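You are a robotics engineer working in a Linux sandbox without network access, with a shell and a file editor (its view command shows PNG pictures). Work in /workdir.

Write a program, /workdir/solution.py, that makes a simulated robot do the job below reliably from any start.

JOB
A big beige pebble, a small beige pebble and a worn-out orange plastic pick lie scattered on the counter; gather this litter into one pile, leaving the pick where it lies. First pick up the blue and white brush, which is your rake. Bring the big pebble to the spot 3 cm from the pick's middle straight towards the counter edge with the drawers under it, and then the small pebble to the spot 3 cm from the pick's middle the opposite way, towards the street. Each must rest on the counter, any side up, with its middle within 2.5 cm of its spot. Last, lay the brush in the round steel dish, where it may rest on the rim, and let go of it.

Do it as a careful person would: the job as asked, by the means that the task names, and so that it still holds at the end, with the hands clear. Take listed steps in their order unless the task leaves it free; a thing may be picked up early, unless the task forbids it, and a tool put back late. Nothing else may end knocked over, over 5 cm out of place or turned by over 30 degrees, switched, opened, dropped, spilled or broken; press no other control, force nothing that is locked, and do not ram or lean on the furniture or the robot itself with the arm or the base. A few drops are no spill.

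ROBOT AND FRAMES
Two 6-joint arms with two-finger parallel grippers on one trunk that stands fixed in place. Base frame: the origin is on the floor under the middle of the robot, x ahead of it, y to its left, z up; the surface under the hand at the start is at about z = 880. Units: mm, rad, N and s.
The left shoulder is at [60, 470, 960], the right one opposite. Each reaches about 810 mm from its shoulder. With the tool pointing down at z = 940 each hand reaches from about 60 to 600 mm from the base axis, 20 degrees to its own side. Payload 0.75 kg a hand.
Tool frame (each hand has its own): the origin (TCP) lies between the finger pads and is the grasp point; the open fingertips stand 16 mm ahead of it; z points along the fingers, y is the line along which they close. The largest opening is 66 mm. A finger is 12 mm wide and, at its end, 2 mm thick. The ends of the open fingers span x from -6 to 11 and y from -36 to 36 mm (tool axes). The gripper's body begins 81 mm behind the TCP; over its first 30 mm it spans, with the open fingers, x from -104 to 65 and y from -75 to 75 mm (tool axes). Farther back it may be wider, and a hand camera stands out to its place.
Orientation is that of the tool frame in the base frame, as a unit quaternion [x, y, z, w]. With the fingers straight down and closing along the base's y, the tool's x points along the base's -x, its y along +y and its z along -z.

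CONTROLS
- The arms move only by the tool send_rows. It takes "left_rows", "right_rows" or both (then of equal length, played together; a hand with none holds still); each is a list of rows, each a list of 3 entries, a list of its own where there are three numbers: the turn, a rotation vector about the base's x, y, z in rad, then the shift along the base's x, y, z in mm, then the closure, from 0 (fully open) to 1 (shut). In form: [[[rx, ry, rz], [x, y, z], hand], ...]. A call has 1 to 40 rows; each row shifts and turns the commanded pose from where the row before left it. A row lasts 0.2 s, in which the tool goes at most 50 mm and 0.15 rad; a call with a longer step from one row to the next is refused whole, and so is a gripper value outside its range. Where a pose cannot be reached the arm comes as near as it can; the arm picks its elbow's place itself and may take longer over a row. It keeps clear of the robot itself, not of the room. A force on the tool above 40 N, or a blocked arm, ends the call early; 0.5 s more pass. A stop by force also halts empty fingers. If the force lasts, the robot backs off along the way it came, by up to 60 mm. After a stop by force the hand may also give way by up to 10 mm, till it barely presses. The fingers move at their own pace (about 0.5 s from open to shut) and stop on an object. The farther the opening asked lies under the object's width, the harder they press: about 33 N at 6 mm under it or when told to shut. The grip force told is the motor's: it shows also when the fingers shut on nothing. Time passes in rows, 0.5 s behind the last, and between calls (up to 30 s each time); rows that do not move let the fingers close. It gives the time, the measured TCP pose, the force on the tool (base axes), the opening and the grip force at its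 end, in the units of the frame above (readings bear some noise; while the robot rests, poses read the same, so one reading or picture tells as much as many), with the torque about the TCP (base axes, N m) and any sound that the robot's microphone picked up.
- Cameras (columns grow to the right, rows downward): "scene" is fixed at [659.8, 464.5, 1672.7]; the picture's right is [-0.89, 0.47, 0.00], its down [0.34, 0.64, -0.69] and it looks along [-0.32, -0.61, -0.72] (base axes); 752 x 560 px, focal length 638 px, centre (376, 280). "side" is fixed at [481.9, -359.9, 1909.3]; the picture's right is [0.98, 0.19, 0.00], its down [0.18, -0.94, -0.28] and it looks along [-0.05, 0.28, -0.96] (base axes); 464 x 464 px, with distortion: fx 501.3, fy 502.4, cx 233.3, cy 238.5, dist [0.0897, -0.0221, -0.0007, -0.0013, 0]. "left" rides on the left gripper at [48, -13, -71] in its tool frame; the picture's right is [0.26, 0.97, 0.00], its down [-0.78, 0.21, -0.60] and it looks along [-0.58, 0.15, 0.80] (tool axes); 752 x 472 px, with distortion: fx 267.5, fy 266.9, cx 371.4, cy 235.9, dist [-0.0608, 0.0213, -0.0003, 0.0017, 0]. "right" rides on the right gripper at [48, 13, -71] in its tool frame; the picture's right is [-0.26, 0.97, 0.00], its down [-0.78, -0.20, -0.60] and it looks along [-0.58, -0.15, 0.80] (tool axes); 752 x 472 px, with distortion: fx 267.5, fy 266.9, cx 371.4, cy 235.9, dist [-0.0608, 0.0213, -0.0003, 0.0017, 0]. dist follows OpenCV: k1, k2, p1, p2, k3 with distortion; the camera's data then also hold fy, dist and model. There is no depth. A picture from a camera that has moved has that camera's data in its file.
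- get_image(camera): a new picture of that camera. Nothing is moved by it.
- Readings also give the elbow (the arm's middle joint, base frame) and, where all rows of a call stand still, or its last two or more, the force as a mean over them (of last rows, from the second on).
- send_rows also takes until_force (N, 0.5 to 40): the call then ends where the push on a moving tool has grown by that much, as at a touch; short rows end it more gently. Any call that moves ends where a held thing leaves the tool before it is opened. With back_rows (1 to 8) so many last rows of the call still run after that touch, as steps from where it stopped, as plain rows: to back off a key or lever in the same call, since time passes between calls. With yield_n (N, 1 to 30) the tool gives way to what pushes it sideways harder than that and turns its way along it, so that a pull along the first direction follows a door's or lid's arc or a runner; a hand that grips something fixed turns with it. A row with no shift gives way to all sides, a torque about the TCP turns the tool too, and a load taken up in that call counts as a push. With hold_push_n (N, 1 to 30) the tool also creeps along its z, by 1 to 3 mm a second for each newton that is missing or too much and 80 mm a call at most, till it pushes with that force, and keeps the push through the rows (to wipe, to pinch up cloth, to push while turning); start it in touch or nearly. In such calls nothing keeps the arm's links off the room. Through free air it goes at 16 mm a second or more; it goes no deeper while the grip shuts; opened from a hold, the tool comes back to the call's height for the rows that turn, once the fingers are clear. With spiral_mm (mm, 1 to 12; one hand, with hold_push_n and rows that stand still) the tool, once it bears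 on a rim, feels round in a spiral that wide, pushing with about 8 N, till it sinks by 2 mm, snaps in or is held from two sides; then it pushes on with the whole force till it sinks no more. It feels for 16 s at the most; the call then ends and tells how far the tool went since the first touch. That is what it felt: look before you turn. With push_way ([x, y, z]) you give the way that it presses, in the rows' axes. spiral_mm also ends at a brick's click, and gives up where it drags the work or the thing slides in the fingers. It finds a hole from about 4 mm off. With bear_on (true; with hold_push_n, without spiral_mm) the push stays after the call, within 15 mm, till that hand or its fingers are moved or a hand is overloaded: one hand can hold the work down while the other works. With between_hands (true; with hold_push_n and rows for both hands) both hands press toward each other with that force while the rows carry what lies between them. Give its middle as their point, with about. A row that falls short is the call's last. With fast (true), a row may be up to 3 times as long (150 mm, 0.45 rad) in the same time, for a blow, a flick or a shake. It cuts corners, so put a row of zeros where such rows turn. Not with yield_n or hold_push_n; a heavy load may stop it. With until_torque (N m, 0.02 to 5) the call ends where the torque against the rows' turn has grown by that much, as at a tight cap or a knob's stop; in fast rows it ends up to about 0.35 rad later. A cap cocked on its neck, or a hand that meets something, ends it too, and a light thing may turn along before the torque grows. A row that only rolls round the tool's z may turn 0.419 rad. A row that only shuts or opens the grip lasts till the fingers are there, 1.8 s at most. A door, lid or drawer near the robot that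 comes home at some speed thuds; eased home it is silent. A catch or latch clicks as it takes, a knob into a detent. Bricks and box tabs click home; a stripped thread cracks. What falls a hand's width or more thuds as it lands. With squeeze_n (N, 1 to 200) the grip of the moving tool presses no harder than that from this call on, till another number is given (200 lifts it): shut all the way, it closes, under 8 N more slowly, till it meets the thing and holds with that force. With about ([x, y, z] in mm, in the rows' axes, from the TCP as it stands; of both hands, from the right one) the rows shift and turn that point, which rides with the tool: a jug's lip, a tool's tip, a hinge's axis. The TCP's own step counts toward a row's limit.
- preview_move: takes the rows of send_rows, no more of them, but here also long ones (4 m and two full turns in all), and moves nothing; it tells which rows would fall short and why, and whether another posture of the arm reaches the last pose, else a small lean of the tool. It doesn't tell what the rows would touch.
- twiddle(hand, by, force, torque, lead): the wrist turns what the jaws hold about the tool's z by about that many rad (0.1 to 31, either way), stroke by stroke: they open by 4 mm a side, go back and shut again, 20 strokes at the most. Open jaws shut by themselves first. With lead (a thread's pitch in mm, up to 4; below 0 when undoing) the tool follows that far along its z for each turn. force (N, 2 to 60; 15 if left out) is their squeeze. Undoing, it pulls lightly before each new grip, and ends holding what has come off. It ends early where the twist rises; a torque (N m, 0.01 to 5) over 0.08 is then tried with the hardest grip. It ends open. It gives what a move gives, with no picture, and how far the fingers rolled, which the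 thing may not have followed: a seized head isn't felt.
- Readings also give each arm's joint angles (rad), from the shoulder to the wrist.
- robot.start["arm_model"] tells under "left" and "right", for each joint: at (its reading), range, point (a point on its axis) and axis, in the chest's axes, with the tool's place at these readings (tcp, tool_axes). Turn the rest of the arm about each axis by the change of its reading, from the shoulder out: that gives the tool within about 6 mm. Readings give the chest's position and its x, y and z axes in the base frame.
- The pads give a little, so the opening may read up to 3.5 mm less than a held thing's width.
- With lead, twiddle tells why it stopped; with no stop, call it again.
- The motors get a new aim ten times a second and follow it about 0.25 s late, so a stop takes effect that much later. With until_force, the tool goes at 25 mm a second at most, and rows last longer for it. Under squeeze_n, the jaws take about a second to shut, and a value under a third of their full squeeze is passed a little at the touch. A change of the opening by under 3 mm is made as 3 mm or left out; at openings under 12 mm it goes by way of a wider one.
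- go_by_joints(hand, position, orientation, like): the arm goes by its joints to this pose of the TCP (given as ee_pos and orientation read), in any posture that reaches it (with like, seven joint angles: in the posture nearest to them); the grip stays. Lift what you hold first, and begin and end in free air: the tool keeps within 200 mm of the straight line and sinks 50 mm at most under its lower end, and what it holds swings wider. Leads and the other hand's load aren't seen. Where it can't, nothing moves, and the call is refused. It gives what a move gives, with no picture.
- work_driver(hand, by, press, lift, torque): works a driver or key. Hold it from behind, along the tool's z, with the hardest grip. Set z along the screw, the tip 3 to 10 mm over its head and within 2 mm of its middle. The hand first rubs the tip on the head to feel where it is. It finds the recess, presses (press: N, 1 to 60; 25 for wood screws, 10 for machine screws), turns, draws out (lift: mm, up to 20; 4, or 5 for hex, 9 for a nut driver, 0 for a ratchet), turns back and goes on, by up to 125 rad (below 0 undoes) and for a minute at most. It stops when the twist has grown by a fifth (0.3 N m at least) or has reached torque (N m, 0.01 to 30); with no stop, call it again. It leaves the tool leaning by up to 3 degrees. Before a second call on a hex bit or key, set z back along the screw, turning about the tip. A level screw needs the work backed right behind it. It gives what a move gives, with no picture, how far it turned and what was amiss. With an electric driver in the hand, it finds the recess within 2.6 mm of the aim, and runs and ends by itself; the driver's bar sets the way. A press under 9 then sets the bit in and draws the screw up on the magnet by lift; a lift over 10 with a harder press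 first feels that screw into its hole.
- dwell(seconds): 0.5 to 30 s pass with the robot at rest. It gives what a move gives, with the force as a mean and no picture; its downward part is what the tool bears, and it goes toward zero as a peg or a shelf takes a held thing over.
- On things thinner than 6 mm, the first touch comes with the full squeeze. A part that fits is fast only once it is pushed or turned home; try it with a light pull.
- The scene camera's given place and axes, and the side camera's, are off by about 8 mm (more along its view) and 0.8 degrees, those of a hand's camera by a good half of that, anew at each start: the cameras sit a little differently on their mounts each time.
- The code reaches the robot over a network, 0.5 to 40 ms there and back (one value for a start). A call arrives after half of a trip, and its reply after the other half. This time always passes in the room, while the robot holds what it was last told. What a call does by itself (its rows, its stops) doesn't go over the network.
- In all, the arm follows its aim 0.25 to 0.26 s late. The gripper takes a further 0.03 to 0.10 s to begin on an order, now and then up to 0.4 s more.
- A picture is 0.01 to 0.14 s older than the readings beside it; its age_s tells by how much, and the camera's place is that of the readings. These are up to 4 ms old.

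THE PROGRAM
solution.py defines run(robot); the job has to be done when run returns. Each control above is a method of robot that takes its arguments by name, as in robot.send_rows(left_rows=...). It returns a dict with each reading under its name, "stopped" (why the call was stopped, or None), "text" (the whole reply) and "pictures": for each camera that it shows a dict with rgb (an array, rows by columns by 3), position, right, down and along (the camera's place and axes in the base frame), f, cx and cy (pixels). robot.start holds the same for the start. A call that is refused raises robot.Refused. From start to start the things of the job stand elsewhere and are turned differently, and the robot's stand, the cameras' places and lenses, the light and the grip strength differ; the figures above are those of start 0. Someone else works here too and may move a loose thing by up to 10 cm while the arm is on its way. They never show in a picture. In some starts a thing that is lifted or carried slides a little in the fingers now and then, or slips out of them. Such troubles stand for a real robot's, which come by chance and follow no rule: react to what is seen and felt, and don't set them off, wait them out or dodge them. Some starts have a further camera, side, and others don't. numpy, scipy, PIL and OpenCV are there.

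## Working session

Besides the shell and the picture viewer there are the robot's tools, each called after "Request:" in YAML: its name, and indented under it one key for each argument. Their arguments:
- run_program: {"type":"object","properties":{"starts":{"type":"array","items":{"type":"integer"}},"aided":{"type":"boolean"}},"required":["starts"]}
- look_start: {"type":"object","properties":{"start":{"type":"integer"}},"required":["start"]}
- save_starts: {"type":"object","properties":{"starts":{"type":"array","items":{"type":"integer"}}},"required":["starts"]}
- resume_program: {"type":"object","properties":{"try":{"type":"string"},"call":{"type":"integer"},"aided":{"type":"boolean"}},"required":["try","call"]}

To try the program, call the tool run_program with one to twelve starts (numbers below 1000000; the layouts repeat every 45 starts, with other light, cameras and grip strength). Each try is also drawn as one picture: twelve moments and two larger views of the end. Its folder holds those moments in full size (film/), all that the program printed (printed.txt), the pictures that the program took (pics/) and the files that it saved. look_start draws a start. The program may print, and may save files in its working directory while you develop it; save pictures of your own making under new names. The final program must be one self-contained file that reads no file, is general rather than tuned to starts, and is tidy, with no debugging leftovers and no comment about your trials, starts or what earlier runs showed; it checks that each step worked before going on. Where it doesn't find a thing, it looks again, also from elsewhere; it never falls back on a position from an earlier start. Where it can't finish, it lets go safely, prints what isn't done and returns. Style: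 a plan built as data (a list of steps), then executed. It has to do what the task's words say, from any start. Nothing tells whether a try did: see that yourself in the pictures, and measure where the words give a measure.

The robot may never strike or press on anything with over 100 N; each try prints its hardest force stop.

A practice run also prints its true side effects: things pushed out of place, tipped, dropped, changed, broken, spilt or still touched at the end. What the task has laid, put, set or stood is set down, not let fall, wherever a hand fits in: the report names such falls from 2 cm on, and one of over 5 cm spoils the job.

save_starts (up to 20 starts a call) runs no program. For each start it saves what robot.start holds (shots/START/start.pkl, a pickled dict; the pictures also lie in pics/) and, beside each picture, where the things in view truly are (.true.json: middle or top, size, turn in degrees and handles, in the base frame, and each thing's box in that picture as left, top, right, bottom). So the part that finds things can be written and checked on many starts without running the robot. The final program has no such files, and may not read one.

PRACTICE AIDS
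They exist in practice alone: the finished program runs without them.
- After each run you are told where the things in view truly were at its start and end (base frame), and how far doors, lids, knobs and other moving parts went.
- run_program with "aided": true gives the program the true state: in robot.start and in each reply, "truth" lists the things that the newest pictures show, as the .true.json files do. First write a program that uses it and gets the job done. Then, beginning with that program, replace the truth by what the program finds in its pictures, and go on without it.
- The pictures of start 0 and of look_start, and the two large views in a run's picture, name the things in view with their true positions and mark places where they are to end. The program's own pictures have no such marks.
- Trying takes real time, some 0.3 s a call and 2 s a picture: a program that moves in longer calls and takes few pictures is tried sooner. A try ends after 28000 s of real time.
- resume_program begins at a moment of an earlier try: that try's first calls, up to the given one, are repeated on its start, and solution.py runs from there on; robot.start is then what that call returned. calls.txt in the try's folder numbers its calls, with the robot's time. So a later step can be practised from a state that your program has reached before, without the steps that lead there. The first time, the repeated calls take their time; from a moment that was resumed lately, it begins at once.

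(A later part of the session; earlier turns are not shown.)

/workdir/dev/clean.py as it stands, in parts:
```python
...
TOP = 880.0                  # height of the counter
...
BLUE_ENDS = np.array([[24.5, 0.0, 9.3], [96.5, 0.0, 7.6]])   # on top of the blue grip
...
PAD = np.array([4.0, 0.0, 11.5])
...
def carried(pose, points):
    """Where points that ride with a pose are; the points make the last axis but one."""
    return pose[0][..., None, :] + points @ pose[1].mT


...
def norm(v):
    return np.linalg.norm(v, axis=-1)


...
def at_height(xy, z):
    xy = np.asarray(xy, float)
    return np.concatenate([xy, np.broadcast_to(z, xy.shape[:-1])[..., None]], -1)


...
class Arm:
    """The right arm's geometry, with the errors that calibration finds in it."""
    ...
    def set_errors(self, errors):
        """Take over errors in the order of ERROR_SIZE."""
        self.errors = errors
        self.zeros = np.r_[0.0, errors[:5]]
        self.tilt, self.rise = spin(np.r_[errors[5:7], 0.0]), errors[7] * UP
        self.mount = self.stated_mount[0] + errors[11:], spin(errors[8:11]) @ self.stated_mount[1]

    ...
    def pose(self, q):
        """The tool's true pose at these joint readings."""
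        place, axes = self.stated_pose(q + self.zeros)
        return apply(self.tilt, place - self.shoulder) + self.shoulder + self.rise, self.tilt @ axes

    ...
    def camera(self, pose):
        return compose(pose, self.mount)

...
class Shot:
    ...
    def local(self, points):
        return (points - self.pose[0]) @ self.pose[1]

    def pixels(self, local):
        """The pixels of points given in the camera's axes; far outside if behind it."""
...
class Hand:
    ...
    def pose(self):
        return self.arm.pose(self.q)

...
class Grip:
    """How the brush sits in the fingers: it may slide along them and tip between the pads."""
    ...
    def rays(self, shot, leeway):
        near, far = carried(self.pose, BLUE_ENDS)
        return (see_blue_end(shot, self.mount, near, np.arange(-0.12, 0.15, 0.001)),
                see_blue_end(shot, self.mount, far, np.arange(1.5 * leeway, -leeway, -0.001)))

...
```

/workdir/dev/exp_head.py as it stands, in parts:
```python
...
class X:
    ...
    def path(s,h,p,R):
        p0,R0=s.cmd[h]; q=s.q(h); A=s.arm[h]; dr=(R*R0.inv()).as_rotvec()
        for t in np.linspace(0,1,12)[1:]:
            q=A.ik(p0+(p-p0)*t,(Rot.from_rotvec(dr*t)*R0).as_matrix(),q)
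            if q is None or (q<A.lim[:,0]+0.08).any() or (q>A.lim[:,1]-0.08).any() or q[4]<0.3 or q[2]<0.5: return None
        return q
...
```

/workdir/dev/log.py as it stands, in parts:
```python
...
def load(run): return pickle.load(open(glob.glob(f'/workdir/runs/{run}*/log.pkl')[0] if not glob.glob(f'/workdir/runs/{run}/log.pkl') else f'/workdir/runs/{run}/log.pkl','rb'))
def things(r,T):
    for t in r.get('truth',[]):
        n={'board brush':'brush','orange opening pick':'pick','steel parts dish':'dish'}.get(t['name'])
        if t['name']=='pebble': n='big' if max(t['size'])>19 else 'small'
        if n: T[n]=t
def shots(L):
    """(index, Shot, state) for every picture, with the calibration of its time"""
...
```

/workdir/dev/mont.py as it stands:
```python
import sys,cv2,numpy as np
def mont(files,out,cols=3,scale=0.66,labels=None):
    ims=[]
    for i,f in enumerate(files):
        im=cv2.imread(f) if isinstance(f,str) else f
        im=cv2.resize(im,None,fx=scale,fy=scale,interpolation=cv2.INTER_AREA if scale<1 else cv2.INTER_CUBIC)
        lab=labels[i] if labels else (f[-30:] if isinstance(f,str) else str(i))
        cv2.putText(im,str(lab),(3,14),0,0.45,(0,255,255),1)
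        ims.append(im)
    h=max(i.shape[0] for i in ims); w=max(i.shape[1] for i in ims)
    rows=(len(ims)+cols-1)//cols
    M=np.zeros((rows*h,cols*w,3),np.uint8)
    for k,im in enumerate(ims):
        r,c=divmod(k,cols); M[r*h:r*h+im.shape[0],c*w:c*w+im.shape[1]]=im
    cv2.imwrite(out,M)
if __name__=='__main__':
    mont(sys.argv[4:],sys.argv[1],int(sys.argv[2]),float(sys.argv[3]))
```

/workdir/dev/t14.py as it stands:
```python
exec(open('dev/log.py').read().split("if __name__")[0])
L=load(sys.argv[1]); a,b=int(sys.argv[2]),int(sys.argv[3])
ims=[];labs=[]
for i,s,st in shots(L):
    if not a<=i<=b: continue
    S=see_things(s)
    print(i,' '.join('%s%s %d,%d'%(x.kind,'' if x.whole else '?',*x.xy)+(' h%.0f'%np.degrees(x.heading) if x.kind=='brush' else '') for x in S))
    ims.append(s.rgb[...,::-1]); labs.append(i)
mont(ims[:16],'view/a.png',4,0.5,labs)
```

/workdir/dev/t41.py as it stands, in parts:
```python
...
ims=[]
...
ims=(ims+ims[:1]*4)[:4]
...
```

```bash
cd /workdir; ls shots | tr '\n' ' '; echo; python3 - <<'E'
import glob,pickle,numpy as np,cv2,os
rows=[]
for d in sorted(glob.glob('runs/*/')):
    fs=sorted(glob.glob(d+'pics/*right.png'))
    if len(fs)<9: continue
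    v=[]
    for f in fs[1:9]:
        im=cv2.imread(f)[:230]
        v.append((im.min(2)>=250).mean())
    rows.append((np.mean(v),d))
rows.sort(reverse=True)
print(len(rows))
for r in rows[:30]: print('%.2f %s'%r)
E
python3 dev/log.py 020_start244 0 100000 0 | cut -c1-200 | head -90
```

```text
0 1 10 11 12 13 14 15 16 17 18 19 2 20 21 22 23 24 25 26 27 28 29 3 30 31 32 33 34 35 36 37 38 39 4 40 41 42 43 44 45 46 47 48 49 5 50 51 52 53 54 55 56 57 58 59 6 7 8 9 
90
0.54 runs/020_start240/
0.11 runs/015_start21/
0.04 runs/013_start38/
0.04 runs/014_start15/
0.03 runs/012_start33/
0.03 runs/006_start5/
0.03 runs/012_start51/
0.02 runs/011_start58/
0.02 runs/011_start51/
0.02 runs/011_start57/
0.02 runs/012_start7/
0.02 runs/005_start5/
0.02 runs/011_start52/
0.02 runs/016_start131/
0.02 runs/015_start0/
0.02 runs/015_start27/
0.02 runs/011_start63/
0.01 runs/015_start32/
0.01 runs/011_start49/
0.01 runs/015_start30/
0.01 runs/011_start60/
0.01 runs/010_start0/
0.01 runs/013_start36/
0.01 runs/012_start55/
0.01 runs/020_start236/
0.01 runs/011_start55/
0.01 runs/012_start64/
0.01 runs/011_start64/
0.01 runs/012_start61/
0.01 runs/016_start130/
 60  86s find big 284,25 small 513,7 pick 332,-46 brush 310,-252 dish 663,-178    TRUE big 282,29 small 511,13 pick 328,-42
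 77 100s find big 285,26 small 513,7 pick 331,-44 brush 310,-252 dish 663,-178 
 78 100s STROKE big [285.3  26. ]->[274.3 -54.4] h155 r-23 s7 
111 130s find big 284,26 small 513,7 pick 331,-43 brush 310,-252 dish 663,-178 
112 130s STROKE big [284.7  26.4]->[273.4 -53.4] h154 r-23 s7 
145 163s find big 284,25 small 513,7 pick 331,-44 brush 310,-252 dish 663,-178 
146 163s STROKE big [284.9  25.8]->[273.5 -54.3] h154 r-23 s7 
179 195s find big 285,25 small 512,6 pick 331,-44 brush 310,-252 dish 663,-178 
180 195s STROKE big [285.1  25.6]->[274.1 -55.1] h155 r-23 s7 
213 228s find big 284,25 small 513,7 pick 331,-44 brush 310,-252 dish 663,-178 
214 228s STROKE big [284.8  25.8]->[273.5 -54.1] h154 r-23 s7 
247 260s find big 284,26 small 513,7 pick 331,-43 brush 310,-252 dish 663,-178 
248 260s STROKE big [284.5  26.3]->[273.3 -53.6] h155 r-23 s7 
281 293s find big 284,26 small 513,8 pick 331,-43 brush 310,-252 dish 663,-178 
282 293s STROKE big [284.9  26.2]->[273.5 -53.7] h154 r-23 s7 
315 325s find big 284,25 small 513,7 pick 331,-43 brush 310,-252 dish 663,-178 
316 325s STROKE big [284.7  26. ]->[273.4 -53.7] h154 r-23 s7 
349 357s find big 285,25 small 513,7 pick 331,-44 brush 310,-252 dish 663,-178 
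350 357s STROKE big [285.1  25.9]->[273.6 -54. ] h154 r-23 s7 
383 390s find big 284,25 small 513,7 pick 331,-44 brush 310,-252 dish 663,-178 
384 390s STROKE big [284.8  25.9]->[273.5 -54.2] h155 r-23 s7 
417 423s find big 284,25 small 513,7 pick 331,-44 brush 310,-252 dish 663,-178 
418 423s STROKE big [285.   25.9]->[273.7 -54.3] h155 r-23 s7 
451 456s find big 284,26 small 513,7 pick 331,-43 brush 310,-252 dish 663,-178 
452 456s STROKE big [284.8  26. ]->[273.6 -53.9] h155 r-23 s7 
485 488s find big 284,26 small 513,7 pick 331,-43 brush 310,-252 dish 663,-178 
486 488s STROKE big [284.9  26.3]->[273.4 -53.5] h154 r-23 s7 
519 521s find big 284,26 small 513,7 pick 331,-43 brush 310,-252 dish 663,-178 
520 521s STROKE big [284.7  26. ]->[273.3 -53.6] h154 r-23 s7 
553 554s find big 284,25 small 513,7 pick 331,-44 brush 310,-252 dish 663,-178 
554 554s STROKE big [284.9  25.9]->[273.6 -54.2] h154 r-23 s7 
587 587s find big 284,25 small 513,7 pick 331,-44 brush 310,-252 dish 663,-178 
588 587s STROKE big [284.9  25.8]->[273.6 -54.4] h155 r-23 s7 
621 620s find big 284,25 small 513,7 pick 331,-44 brush 310,-252 dish 663,-178 
622 620s STROKE big [284.8  25.9]->[273.4 -54.3] h154 r-23 s7 
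655 653s find big 284,25 small 513,7 pick 331,-44 brush 310,-252 dish 663,-178 
656 653s STROKE big [284.9  25.7]->[273.6 -54.3] h155 r-23 s7 
689 687s find big 285,25 small 513,7 pick 331,-44 brush 310,-252 dish 663,-178 
690 687s STROKE big [285.1  25.7]->[274.2 -54.6] h155 r-23 s7 
714 708s find big 267,-49 small 513,7 pick 333,-45 brush 310,-252 dish 663,-178    TRUE big 265,-47 small 511,13 pick 328,-42
715 708s STROKE big [267.4 -49.8]->[298.3 -45.3] h98 r0 s5 
737 722s find big 304,-44 small 513,7 pick 333,-46 brush 310,-252 dish 663,-178    TRUE big 302,-41 small 511,13 pick 328,-42
741 723s find big 304,-44 small 514,7 pick 333,-46 brush 310,-252 dish 663,-178 
742 723s STROKE small [514.    7.3]->[506.7 -70.1] h9 r0 s5 
766 742s find big 304,-44 small 516,-71 pick 334,-46 brush 310,-252 dish 663,-178    TRUE big 302,-41 small 514,-66 pick 328,-42
767 742s STROKE small [516.9 -71.9]->[416.  -29.5] h66 r-11 s4 
796 763s find big 304,-45 small 419,-24 pick 332,-45 brush 310,-252 dish 663,-178    TRUE big 302,-41 small 417,-20 pick 328,-42
797 763s STROKE small [419.9 -24.1]->[367.1 -45.7] h112 r0 s5 
819 779s find big 304,-44 small 371,-49 pick 334,-46 brush 310,-252 dish 663,-178    TRUE big 302,-41 small 368,-45 pick 328,-42
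826 786s find big 303,-44 small 370,-49 pick 332,-45 brush 310,-252 dish 663,-178 
830 789s find_dish big 303,-44 small 370,-49 pick 332,-45 brush 310,-252 dish 665,-175 
847 803s laid br 619,-168,923 y0 t15 foot12 
851 805s find_dish big 303,-44 small 370,-49 pick 332,-45 brush 586,-172 dish 663,-176 
858 810s find big 304,-44 small 370,-49 pick 332,-45 brush 586,-172 dish 663,-176 
```

```bash
cd /workdir; python3 dev/log.py 020_start244 60 115 2 | cut -c1-190; python3 dev/log.py 020_start244 690 715 2 | cut -c1-190;  python3 dev/t14.py 020_start244 78 112
```

```text
 60  86s find big 284,25 small 513,7 pick 332,-46 brush 310,-252 dish 663,-178 
 61  89s rows 13 close 0.30 w 46.0 F [-5.7, -11.8, -1.6] None 
 63  89s look z959 w46.0  br 317,-284,888 y-78 t0 foot0 
 64  90s rows 4 close 0.50 w 33.1 F [1.9, 1.0, 5.2] None 
 65  90s go z916.9 err [-0.8 -1.2 -0.9] br 317,-284,888 y-78 t0 foot0 
 66  92s rows 3 close 0.50 w 33.1 F [0.8, 2.4, 4.7] None 
 67  92s go z904.9 err [-0.   0.3 -0.6] br 317,-284,888 y-78 t0 foot0 
 68  93s rows 4 close 0.50 w 33.1 F [1.1, 1.9, 5.7] None 
 69  93s go z897.7 err [0.  0.  0.2] br 317,-284,888 y-78 t0 foot0 
 70  94s rows 3 close 0.50 w 13.7 F [1.1, 0.5, 0.3] None 
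 72  96s rows 5 close 1.00 w 13.7 F [0.4, 0.2, -8.7] None 
 73  96s go z933.9 err [0.6 1.4 4.7] br 318,-283,929 y-79 t8 foot39 
 74 100s rows 19 close 1.00 w 13.7 F [-7.1, -19.6, -2.1] None 
 76 100s look z966 w13.7 grip 32.5 38.9 br 312,109,944 y33 t27 foot29 
 77 100s find big 285,26 small 513,7 pick 331,-44 brush 310,-252 dish 663,-178 
 78 100s STROKE big [285.3  26. ]->[274.3 -54.4] h155 r-23 s7 
 79 106s rows 23 close 1.00 w 13.7 F [-17.0, -13.7, -1.7] None 
 81 106s look z943 w13.7 grip 38.2 41.7 br 366,19,928 y154 t17 foot25 
 82 108s rows 6 close 1.00 w 13.7 F [-11.0, -7.2, 0.6] None 
 83 108s go z922.7 err [ 0.4 -0.4  1.4] br 362,17,914 y157 t16 foot21 
 84 109s rows 3 close 1.00 w 13.7 F [21.2, 17.7, -1.0] None 
 85 109s go z919.2 err [-1.4 -0.4 -2.2] br 359,13,907 y157 t15 foot14 
 86 110s rows 3 close 1.00 w 13.7 F [20.4, 17.7, -1.1] None 
 87 110s go z917.7 err [-0.4  0.5 -0.5] br 360,9,908 y157 t15 foot14 
 88 112s rows 6 close 1.00 w 13.7 F [19.6, 15.2, -1.5] None 
 89 112s go z917.7 err [-0.5 -0.8  0.4] br 355,-19,908 y157 t15 foot15 
 90 114s rows 5 close 1.00 w 13.7 F [17.1, 13.4, -2.1] None 
 91 114s go z917.7 err [0.1 1.1 0.1] br 351,-45,908 y157 t15 foot14 
 92 115s rows 6 close 1.00 w 13.7 F [17.3, 11.3, -2.4] None 
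 93 115s go z917.7 err [ 0.4 -0.6  0.1] br 347,-74,908 y157 t16 foot14 
 94 116s rows 3 close 1.00 w 13.7 F [-14.3, -10.5, -1.7] None 
 95 116s go z921.7 err [ 1.2 -1.5 -0.4] br 349,-69,911 y157 t15 foot18 
 96 117s rows 3 close 1.00 w 13.7 F [0.8, 0.8, -8.8] None 
 97 117s go z943.7 err [-0.1  1.6  1. ] br 348,-64,935 y157 t15 foot42 
 99 119s rows 6 close 1.00 w 13.7 F [-12.4, -16.6, -4.5] None 
101 119s look z1006 w13.7 grip 38.1 41.8 br 300,3,984 y154 t16 foot71 
102 124s rows 21 close 1.00 w 13.7 F [12.5, 15.0, 5.5] None 
104 124s look z1065 w13.7 grip 38.1 41.8 br 354,-118,1025 y44 t40 foot78 
105 127s rows 13 close 1.00 w 13.7 F [-6.3, -22.2, -3.1] None 
107 127s look z970 w13.7 grip 38.1 41.8 br 349,69,957 y-13 t22 foot58 
108 130s rows 11 close 1.00 w 13.7 F [10.4, 14.9, 4.1] None 
110 130s look z1068 w13.7 grip 38.0 41.8 br 394,-93,1029 y-61 t43 foot84 
111 130s find big 284,26 small 513,7 pick 331,-43 brush 310,-252 dish 663,-178 
112 130s STROKE big [284.7  26.4]->[273.4 -53.4] h154 r-23 s7 
113 140s rows 39 close 1.00 w 13.7 F [-7.8, -6.9, 2.2] None 
115 140s look z944 w13.7 grip 38.0 41.8 br 363,18,933 y157 t16 foot38 
690 687s STROKE big [285.1  25.7]->[274.2 -54.6] h155 r-23 s7 
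691 696s rows 39 close 1.00 w 13.7 F [-18.0, -15.3, -1.7] None 
693 696s look z941 w13.7 grip 33.3 40.4 br 363,17,929 y156 t17 foot32 
694 698s rows 4 close 1.00 w 13.7 F [21.6, 18.5, -1.6] None 
695 698s go z923.0 err [ 0.2 -1.3 -0.8] br 365,17,907 y154 t18 foot5 
696 698s rows 2 close 1.00 w 13.7 F [18.1, 16.3, -2.2] None 
697 698s go z919.5 err [-0.9 -0.1 -0.1] br 363,14,904 y154 t19 foot1 
698 700s rows 3 close 1.00 w 13.7 F [17.7, 16.9, -1.8] None 
699 700s go z918.0 err [0.2 1.5 1.1] br 364,11,904 y154 t19 foot1 
700 701s rows 6 close 1.00 w 13.7 F [17.7, 15.3, -2.0] None    TRUE big 276,3 small 511,13 pick 328,-42
701 701s go z918.0 err [-0.7  0.7 -0.2] br 358,-17,903 y154 t18 foot0 
702 703s rows 6 close 1.00 w 13.7 F [17.3, 11.8, -1.6] None    TRUE big 271,-25 small 511,13 pick 328,-42
703 703s go z918.0 err [-0.1 -0.9  0.7] br 354,-46,903 y155 t18 foot1 
704 704s rows 5 close 1.00 w 13.7 F [16.4, 11.2, -2.4] None    TRUE big 265,-46 small 511,13 pick 328,-42
705 704s go z918.0 err [ 0.3  0.2 -1. ] br 351,-72,902 y154 t18 foot-2 
706 706s rows 3 close 1.00 w 13.7 F [-14.6, -10.2, -0.9] None    TRUE big 265,-47 small 511,13 pick 328,-42
707 706s go z922.0 err [ 1.3 -0.7  1.1] br 353,-67,908 y154 t18 foot5 
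708 707s rows 3 close 1.00 w 13.7 F [0.0, 0.1, -8.9] None 
709 707s go z944.0 err [-1.3 -0.2  0.7] br 351,-64,930 y154 t18 foot27 
711 708s rows 6 close 1.00 w 13.7 F [-12.8, -15.6, -5.9] None 
713 708s look z1005 w13.7 grip 33.3 40.4 br 302,4,982 y153 t18 foot67 
714 708s find big 267,-49 small 513,7 pick 333,-45 brush 310,-252 dish 663,-178 
715 708s STROKE big [267.4 -49.8]->[298.3 -45.3] h98 r0 s5 
80 pick? 335,-46
100 pick 334,-45 pebble 285,26
103 pick 332,-45 pebble 284,26 brush? 592,-301 h331
106 pick 331,-43 pebble 284,26 pebble? 511,5 pebble? 662,226
109 pick 332,-45 pebble? 284,24 pebble 513,7
```

```bash
cd /workdir; cat > dev/t42.py <<'E'
exec(open('dev/log.py').read().split("if __name__")[0])
L=load(sys.argv[1]); want=[int(a) for a in sys.argv[2:]]
arm=Arm(L[0][2]); T={}; ims=[]
SH={i:(s,st) for i,s,st in shots(L)}
for i,(n,k,r) in enumerate(L):
    things(r,T)
    if i in SH and (not want or i in want):
        s,st=SH[i]
        if not st['grip']: continue
        arm.set_errors(st['errors']); tool=arm.pose(s.joints)
        c=(np.array(T['brush']['centre'])-tool[0])@tool[1]-PAD
        print(i,'lean %.1f at %.1f h %.1f span %.1f'%(np.degrees(st['grip'][0]),*st['grip'][1:]),'true centre in tool',c,'angle %.1f dist %.1f'%(np.degrees(np.arctan2(c[2],-c[0])),np.hypot(c[0],c[2])),T['brush']['tilt'])
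        if want: ims.append(cv2.resize(s.rgb[0:330,200:480,::-1],None,fx=1.5,fy=1.5))
if want: mont(ims,'view/a.png',4,1,want)
E
python3 dev/t42.py 020_start244 | awk 'NR<12 || (NR>88 && NR<104)'; python3 dev/t42.py 020_start244 75 80 100 109 685 688 692 712
```

```text
71 lean 32.5 at 38.9 h 5.9 span 72.0 true centre in tool [-43.5  -0.5  23.2] angle 28.1 dist 49.3 8
75 lean 32.5 at 38.9 h 5.9 span 72.0 true centre in tool [-44.2   3.7  25.7] angle 30.2 dist 51.1 27
80 lean 38.2 at 41.7 h 5.9 span 72.0 true centre in tool [-49.2  -4.1  27.4] angle 29.2 dist 56.3 17
100 lean 38.1 at 41.8 h 5.9 span 72.0 true centre in tool [-49.4  -3.   26.7] angle 28.4 dist 56.2 16
103 lean 38.1 at 41.8 h 5.9 span 72.0 true centre in tool [-47.4   2.7  24.8] angle 27.6 dist 53.5 40
106 lean 38.1 at 41.8 h 5.9 span 72.0 true centre in tool [-42.6   2.7  23.9] angle 29.3 dist 48.9 22
109 lean 38.0 at 41.8 h 5.9 span 72.0 true centre in tool [-41.1  -0.1  25.8] angle 32.1 dist 48.6 43
114 lean 38.0 at 41.8 h 5.9 span 72.0 true centre in tool [-49.1  -3.6  28.7] angle 30.4 dist 56.9 16
134 lean 38.0 at 41.8 h 5.9 span 72.0 true centre in tool [-49.   -3.4  26.1] angle 28.1 dist 55.6 17
137 lean 38.0 at 41.8 h 5.9 span 72.0 true centre in tool [-46.6   2.7  24.9] angle 28.1 dist 52.8 39
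140 lean 38.0 at 41.8 h 5.9 span 72.0 true centre in tool [-42.4   2.8  23.8] angle 29.3 dist 48.6 23
678 lean 37.8 at 42.8 h 5.9 span 72.0 true centre in tool [-46.8  -3.4  26.9] angle 29.9 dist 54.0 18
681 lean 37.8 at 42.8 h 5.9 span 72.0 true centre in tool [-45.2   2.1  25.6] angle 29.5 dist 51.9 41
684 lean 37.8 at 42.8 h 5.9 span 72.0 true centre in tool [-40.4   2.2  23.8] angle 30.5 dist 46.9 22
687 lean 37.7 at 42.8 h 5.9 span 72.0 true centre in tool [-39.8  -0.4  26. ] angle 33.1 dist 47.5 44
692 lean 33.3 at 40.4 h 5.9 span 72.0 true centre in tool [-47.1  -3.5  28.8] angle 31.4 dist 55.2 17
712 lean 33.3 at 40.4 h 5.9 span 72.0 true centre in tool [-47.3  -3.8  27.6] angle 30.3 dist 54.7 18
717 lean 33.3 at 40.4 h 5.9 span 72.0 true centre in tool [-47.5  -0.1  27.2] angle 29.8 dist 54.8 9
735 lean 33.3 at 40.4 h 5.9 span 72.0 true centre in tool [-48.7  -1.5  26.8] angle 28.8 dist 55.6 18
739 lean 33.1 at 40.2 h 5.9 span 72.0 true centre in tool [-49.   -0.4  26.7] angle 28.6 dist 55.8 18
744 lean 33.1 at 40.2 h 5.9 span 72.0 true centre in tool [-42.5   3.8  24.8] angle 30.3 dist 49.3 9
764 lean 33.1 at 40.2 h 5.9 span 72.0 true centre in tool [-48.2   1.5  27.7] angle 29.8 dist 55.6 8
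769 lean 33.1 at 40.2 h 5.9 span 72.0 true centre in tool [-48.7   1.7  27.6] angle 29.6 dist 56.0 6
791 lean 33.1 at 40.2 h 5.9 span 72.0 true centre in tool [-48.    1.8  26.4] angle 28.9 dist 54.8 18
794 lean 33.1 at 40.2 h 5.9 span 72.0 true centre in tool [-40.9   2.   25.3] angle 31.7 dist 48.1 26
799 lean 32.9 at 41.0 h 5.9 span 72.0 true centre in tool [-47.9  -1.1  28.7] angle 30.9 dist 55.9 9
75 lean 32.5 at 38.9 h 5.9 span 72.0 true centre in tool [-44.2   3.7  25.7] angle 30.2 dist 51.1 27
80 lean 38.2 at 41.7 h 5.9 span 72.0 true centre in tool [-49.2  -4.1  27.4] angle 29.2 dist 56.3 17
100 lean 38.1 at 41.8 h 5.9 span 72.0 true centre in tool [-49.4  -3.   26.7] angle 28.4 dist 56.2 16
109 lean 38.0 at 41.8 h 5.9 span 72.0 true centre in tool [-41.1  -0.1  25.8] angle 32.1 dist 48.6 43
692 lean 33.3 at 40.4 h 5.9 span 72.0 true centre in tool [-47.1  -3.5  28.8] angle 31.4 dist 55.2 17
712 lean 33.3 at 40.4 h 5.9 span 72.0 true centre in tool [-47.3  -3.8  27.6] angle 30.3 dist 54.7 18
```

View /workdir/view/a.png

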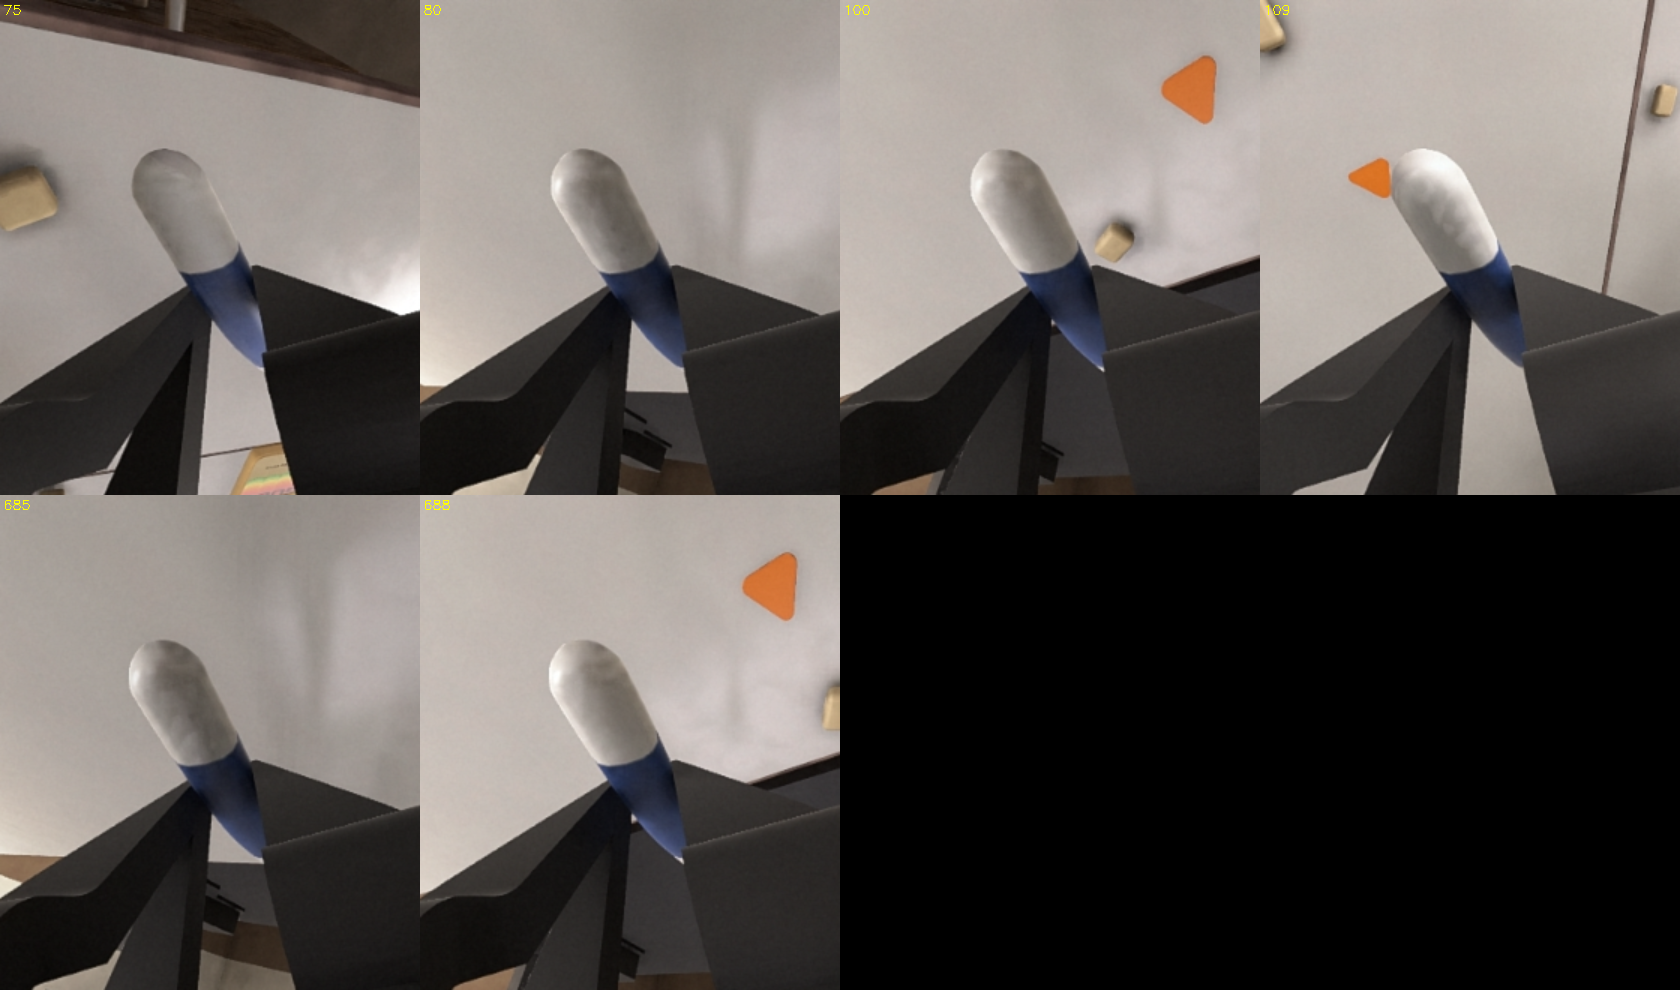

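```bash
cd /workdir; cat > dev/t43.py <<'E'
exec(open('dev/log.py').read().split("if __name__")[0])
L=load(sys.argv[1]); want=[int(a) for a in sys.argv[2:]]
SH={i:(s,st) for i,s,st in shots(L)}
ims=[]
keys=sorted(SH)
for i in want:
    s,st=SH[i]; prev=SH[keys[keys.index(i)-1]][1]
    g=Grip.__new__(Grip); g.mount=s.mount; g.lean,g.at,g.height,g.span=prev['grip'] or st['grip']
    near,far=carried(g.pose,BLUE_ENDS)
    K=5; x0,y0=320,160
    im=cv2.resize(s.rgb[y0:y0+130,x0:x0+90,::-1],None,fx=K,fy=K,interpolation=cv2.INTER_CUBIC)
    im=np.clip(255*(im/255.)**0.6,0,255).astype(np.uint8)
    r=g.rays(s,0.075)
    for e,angles,ray in ((near,np.arange(-0.12, 0.15, 0.01),r[0]),(far,np.arange(.11,-.075,-0.01),r[1])):
        x,y,z=e-s.mount[0]; reach,pitch=np.hypot(x,z),np.arctan2(z,-x)+angles
        if ray is not None: pitch=np.r_[pitch,np.arctan2(ray[2],-ray[0])]
        across=np.array([-3.5,1.5]); rounded = pitch[:, None] + 0.07 * across ** 2 / reach
        strip = np.stack(np.broadcast_arrays(-np.cos(rounded), (y + across) / reach, np.sin(rounded)), -1)
        P=(s.pixels(reach*strip@s.mount[1])-[x0,y0]+.5)*K
        for j,p in enumerate(P):
            for q in p: cv2.circle(im,tuple(int(v) for v in q),2 if j<len(angles) else 4,(0,255,0) if j<len(angles) else (0,0,255),-1)
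    ims.append(im); print(i,[None if a is None else round(float(np.arctan2(a[2],-a[0])),3) for a in r],np.degrees(st['grip'][0]))
mont(ims,'view/a.png',4,1,want)
E
python3 dev/t43.py 020_start244 71 75 80 100 109 687 692 712
```

```text
71 [1.176, None] 32.49311488048481
75 [1.177, None] 32.49311488048481
80 [1.177, 0.953] 38.195870309816335
100 [1.178, 0.952] 38.07978768991445
109 [1.178, 0.952] 38.00915482717874
687 [1.185, 0.952] 37.74555596613351
692 [1.185, 0.921] 33.29392095497867
712 [1.185, None] 33.29392095497867
```

View /workdir/view/a.png

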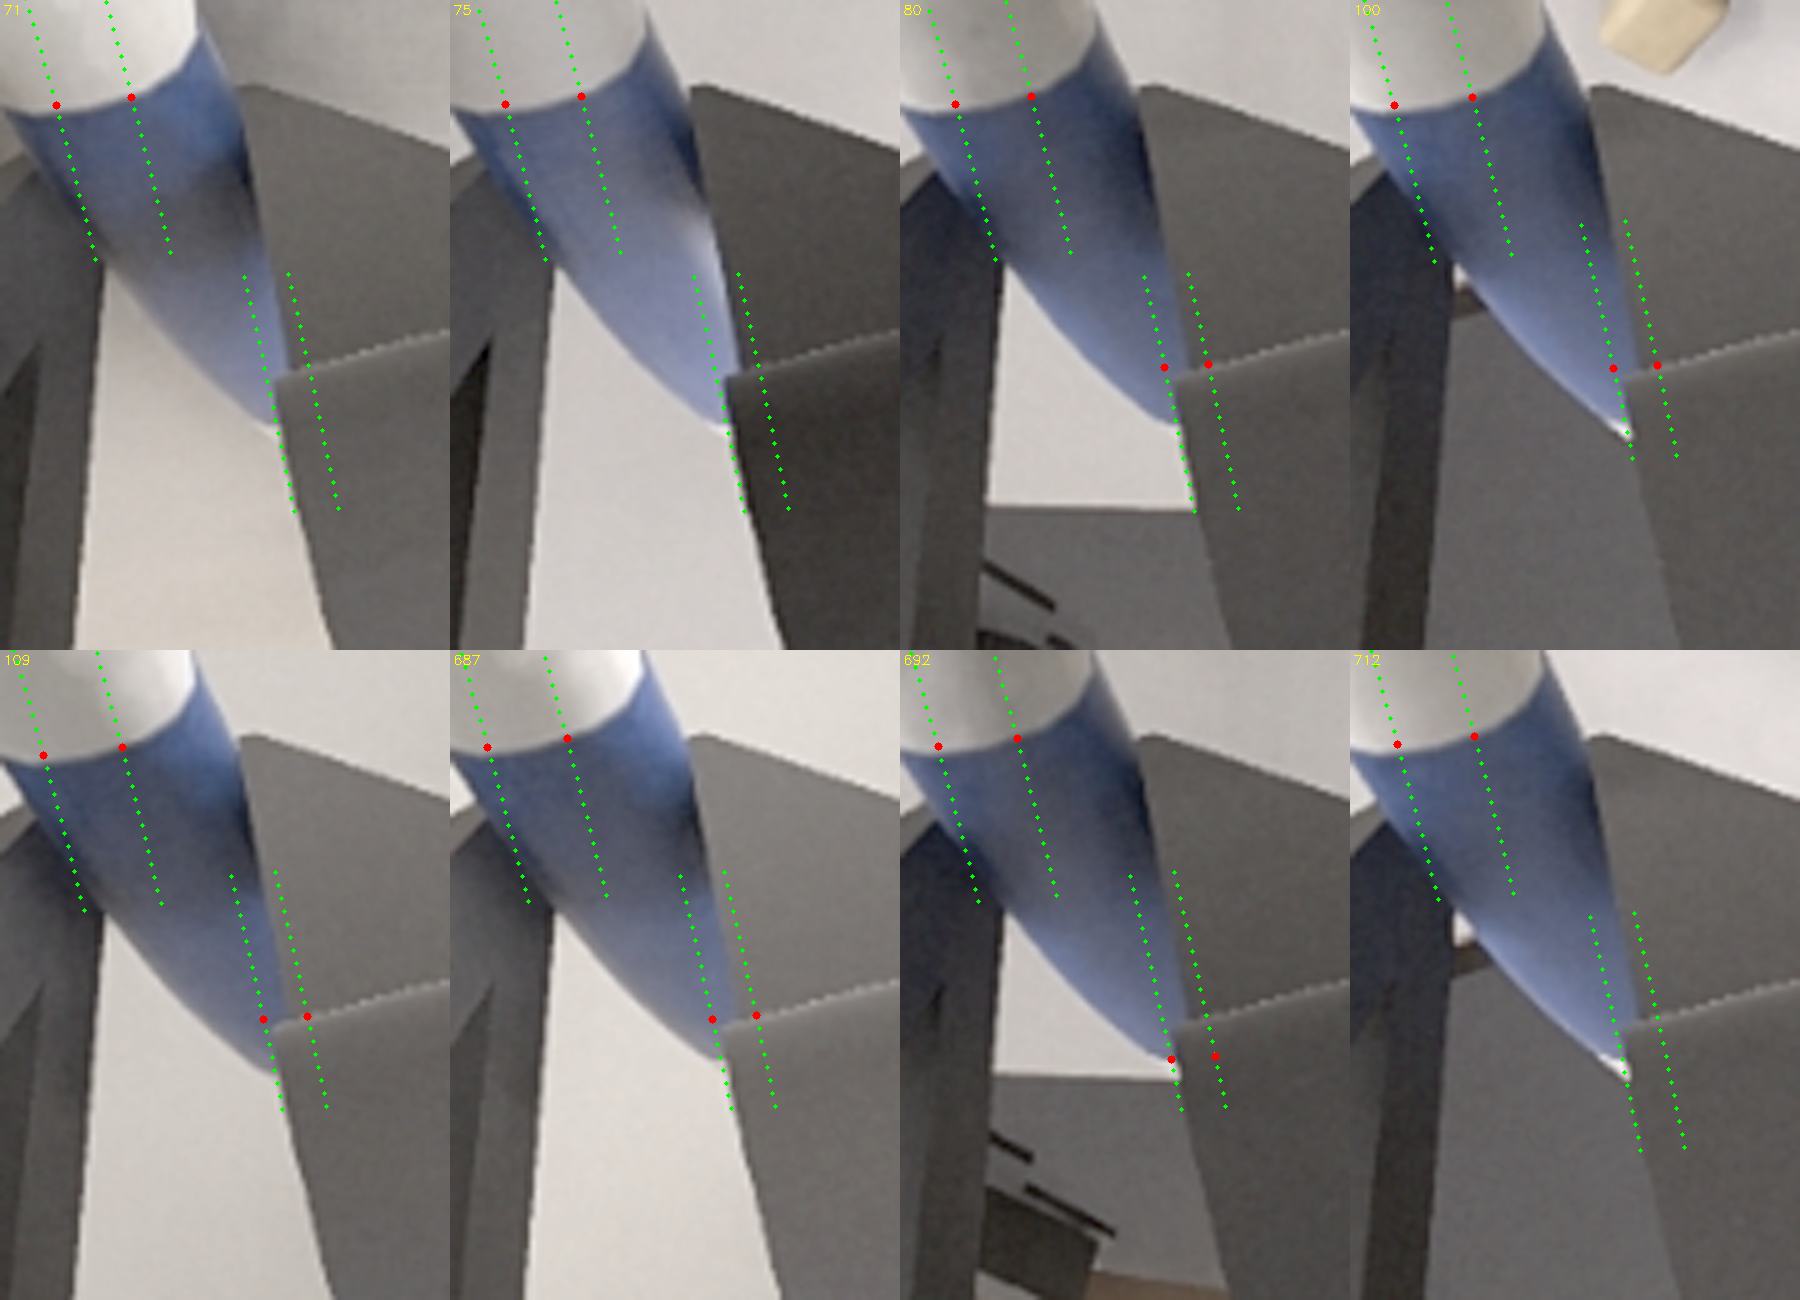

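Request:
save_starts:
  starts: [400,401,402,403,404,405,406,407,408,409,410,411,412,413,414,415,416,417,418,240]

```text
shots/400: start.pkl, pics/000_scene.true.json, pics/000_right.true.json, pics/000_left.true.json, pics/000_side.true.json
shots/401: start.pkl, pics/000_scene.true.json, pics/000_right.true.json, pics/000_left.true.json, pics/000_side.true.json
shots/402: start.pkl, pics/000_scene.true.json, pics/000_right.true.json, pics/000_left.true.json, pics/000_side.true.json
shots/403: start.pkl, pics/000_scene.true.json, pics/000_right.true.json, pics/000_left.true.json, pics/000_side.true.json
shots/404: start.pkl, pics/000_scene.true.json, pics/000_right.true.json, pics/000_left.true.json, pics/000_side.true.json
shots/405: start.pkl, pics/000_scene.true.json, pics/000_right.true.json, pics/000_left.true.json, pics/000_side.true.json
shots/406: start.pkl, pics/000_scene.true.json, pics/000_right.true.json, pics/000_left.true.json, pics/000_side.true.json
shots/407: start.pkl, pics/000_scene.true.json, pics/000_right.true.json, pics/000_left.true.json, pics/000_side.true.json
shots/408: start.pkl, pics/000_scene.true.json, pics/000_right.true.json, pics/000_left.true.json, pics/000_side.true.json
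shots/409: start.pkl, pics/000_scene.true.json, pics/000_right.true.json, pics/000_left.true.json, pics/000_side.true.json
shots/410: start.pkl, pics/000_scene.true.json, pics/000_right.true.json, pics/000_left.true.json, pics/000_side.true.json
shots/411: start.pkl, pics/000_scene.true.json, pics/000_right.true.json, pics/000_left.true.json, pics/000_side.true.json
shots/412: start.pkl, pics/000_scene.true.json, pics/000_right.true.json, pics/000_left.true.json, pics/000_side.true.json
shots/413: start.pkl, pics/000_scene.true.json, pics/000_right.true.json, pics/000_left.true.json, pics/000_side.true.json
shots/414: start.pkl, pics/000_scene.true.json, pics/000_right.true.json, pics/000_left.true.json, pics/000_side.true.json
shots/415: start.pkl, pics/000_scene.true.json, pics/000_right.true.json, pics/000_left.true.json, pics/000_side.true.json
shots/416: start.pkl, pics/000_scene.true.json, pics/000_right.true.json, pics/000_left.true.json, pics/000_side.true.json
shots/417: start.pkl, pics/000_scene.true.json, pics/000_right.true.json, pics/000_left.true.json, pics/000_side.true.json
shots/418: start.pkl, pics/000_scene.true.json, pics/000_right.true.json, pics/000_left.true.json, pics/000_side.true.json
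shots/240: start.pkl, pics/000_scene.true.json, pics/000_right.true.json, pics/000_left.true.json, pics/000_side.true.json
```

```bash
cd /workdir; cat > dev/t44.py <<'E'
import pickle,glob,numpy as np,cv2,sys
sys.path.insert(0,'dev')
from mont import mont
rows=[]
for f in glob.glob('shots/*/start.pkl'):
    s=pickle.load(open(f,'rb')); n=int(f.split('/')[1]); P=s['pictures']
    v=[]
    for c in('right','left'):
        im=P[c]['rgb'].astype(float)
        v+= [np.percentile(im.mean(2),85), (im.min(2)>250).mean(), im.mean()]
    im=P['scene']['rgb'].astype(float); v+=[np.percentile(im.mean(2),85),im.mean()]
    rows.append((v,n,P))
rows.sort(key=lambda r:-r[0][0]-100*r[0][1])
sel=rows[:10]+rows[-6:]
for v,n,P in sel: print(n,n%45,np.round(v,2))
print('left',sorted([(round(r[0][4],2),r[1]) for r in rows])[-5:])
mont([P['right']['rgb'][...,::-1] for v,n,P in sel],'view/a.png',4,0.5,[r[1] for r in sel])
E
python3 dev/t44.py
```

```text
240 15 [2.5500e+02 3.2000e-01 1.6512e+02 2.2733e+02 1.0000e-02 1.3585e+02
 2.0900e+02 1.3659e+02]
21 21 [2.4267e+02 2.0000e-02 1.3805e+02 2.4267e+02 6.0000e-02 1.5336e+02
 2.2067e+02 1.5562e+02]
40 40 [2.3767e+02 6.0000e-02 1.4547e+02 2.0233e+02 3.0000e-02 1.2862e+02
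 2.0100e+02 1.3362e+02]
50 5 [2.2100e+02 2.0000e-02 1.4924e+02 2.2867e+02 5.0000e-02 1.5062e+02
 2.1100e+02 1.4890e+02]
44 44 [220.67   0.   129.28 177.67   0.   101.32 187.   128.94]
11 11 [2.1933e+02 1.0000e-02 1.2715e+02 1.6633e+02 0.0000e+00 1.1346e+02
 1.8633e+02 1.3023e+02]
38 38 [2.1633e+02 1.0000e-02 1.3731e+02 2.2100e+02 6.0000e-02 1.4857e+02
 2.1567e+02 1.4816e+02]
15 15 [2.0867e+02 2.0000e-02 1.3585e+02 2.0567e+02 5.0000e-02 1.2078e+02
 1.9433e+02 1.2297e+02]
51 6 [210.     0.   118.79 174.67   0.   115.11 192.   129.3 ]
58 13 [2.0367e+02 2.0000e-02 1.0957e+02 1.7600e+02 2.0000e-02 1.0279e+02
 1.3367e+02 8.7360e+01]
34 34 [158.     0.    84.06 163.     0.    99.21 157.67 109.18]
9 9 [155.33   0.    83.73 165.33   0.   111.25 175.67 114.97]
13 13 [1.5400e+02 0.0000e+00 8.2460e+01 1.8667e+02 1.0000e-02 1.0659e+02
 1.8400e+02 1.1826e+02]
418 13 [1.5167e+02 0.0000e+00 7.7140e+01 1.6400e+02 1.0000e-02 8.5150e+01
 1.5000e+02 8.3000e+01]
25 25 [149.     0.    93.85 193.     0.   127.21 188.67 118.32]
416 11 [1.4567e+02 0.0000e+00 8.5400e+01 1.8100e+02 1.0000e-02 1.2305e+02
 1.7767e+02 1.1724e+02]
left [(np.float64(0.05), 53), (np.float64(0.05), 409), (np.float64(0.06), 21), (np.float64(0.06), 38), (np.float64(0.08), 59)]
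```

View /workdir/view/a.png

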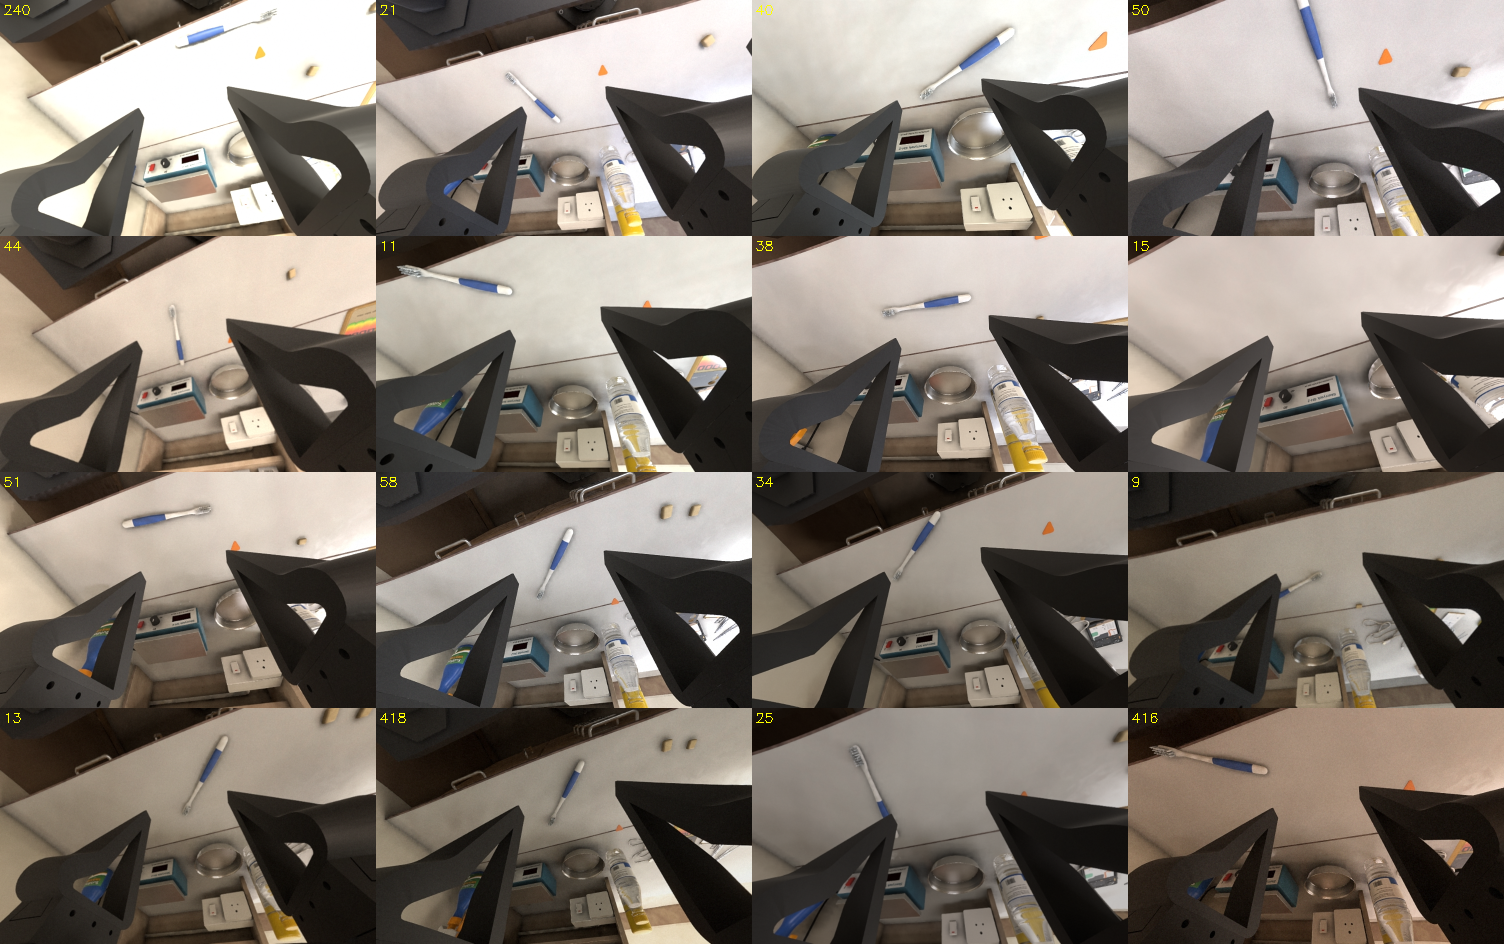

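```bash
cd /workdir; cat > dev/t45.py <<'E'
exec(open('dev/log.py').read().split("if __name__")[0])
L=load('020_start240'); SH=shots(L); arm=Arm(L[0][2]); arm.set_errors(SH[-1][2]['errors'])
P={'pick':(378,-88),'big':(455,20),'small':(368,103)}
ims={k:[] for k in P}
for i,s,st in SH:
    s.pose=arm.camera(arm.pose(s.joints))
    for k,xy in P.items():
        loc=s.local(at_height(xy,TOP+3)); u,v=s.pixels(loc)
        if not(15<u<737 and 15<v<457) or norm(loc)>420: continue
        if s.rgb[int(v),int(u)].mean()<110: continue
        r=int(25*267/loc[2])+2
        im=cv2.getRectSubPix(s.rgb,(2*r,2*r),(float(u),float(v)))
        ims[k].append((i,cv2.resize(im,(110,110),interpolation=cv2.INTER_CUBIC)[...,::-1]))
al=[];lab=[]
for k in P:
    x=ims[k][:32]; x+=[(0,np.zeros((110,110,3),np.uint8))]*(-len(x)%16)
    al+=[b for a,b in x]; lab+=[a for a,b in x]
mont(al,'view/a.png',16,1,lab)
E
python3 dev/t45.py
```

```text
(no output)
```

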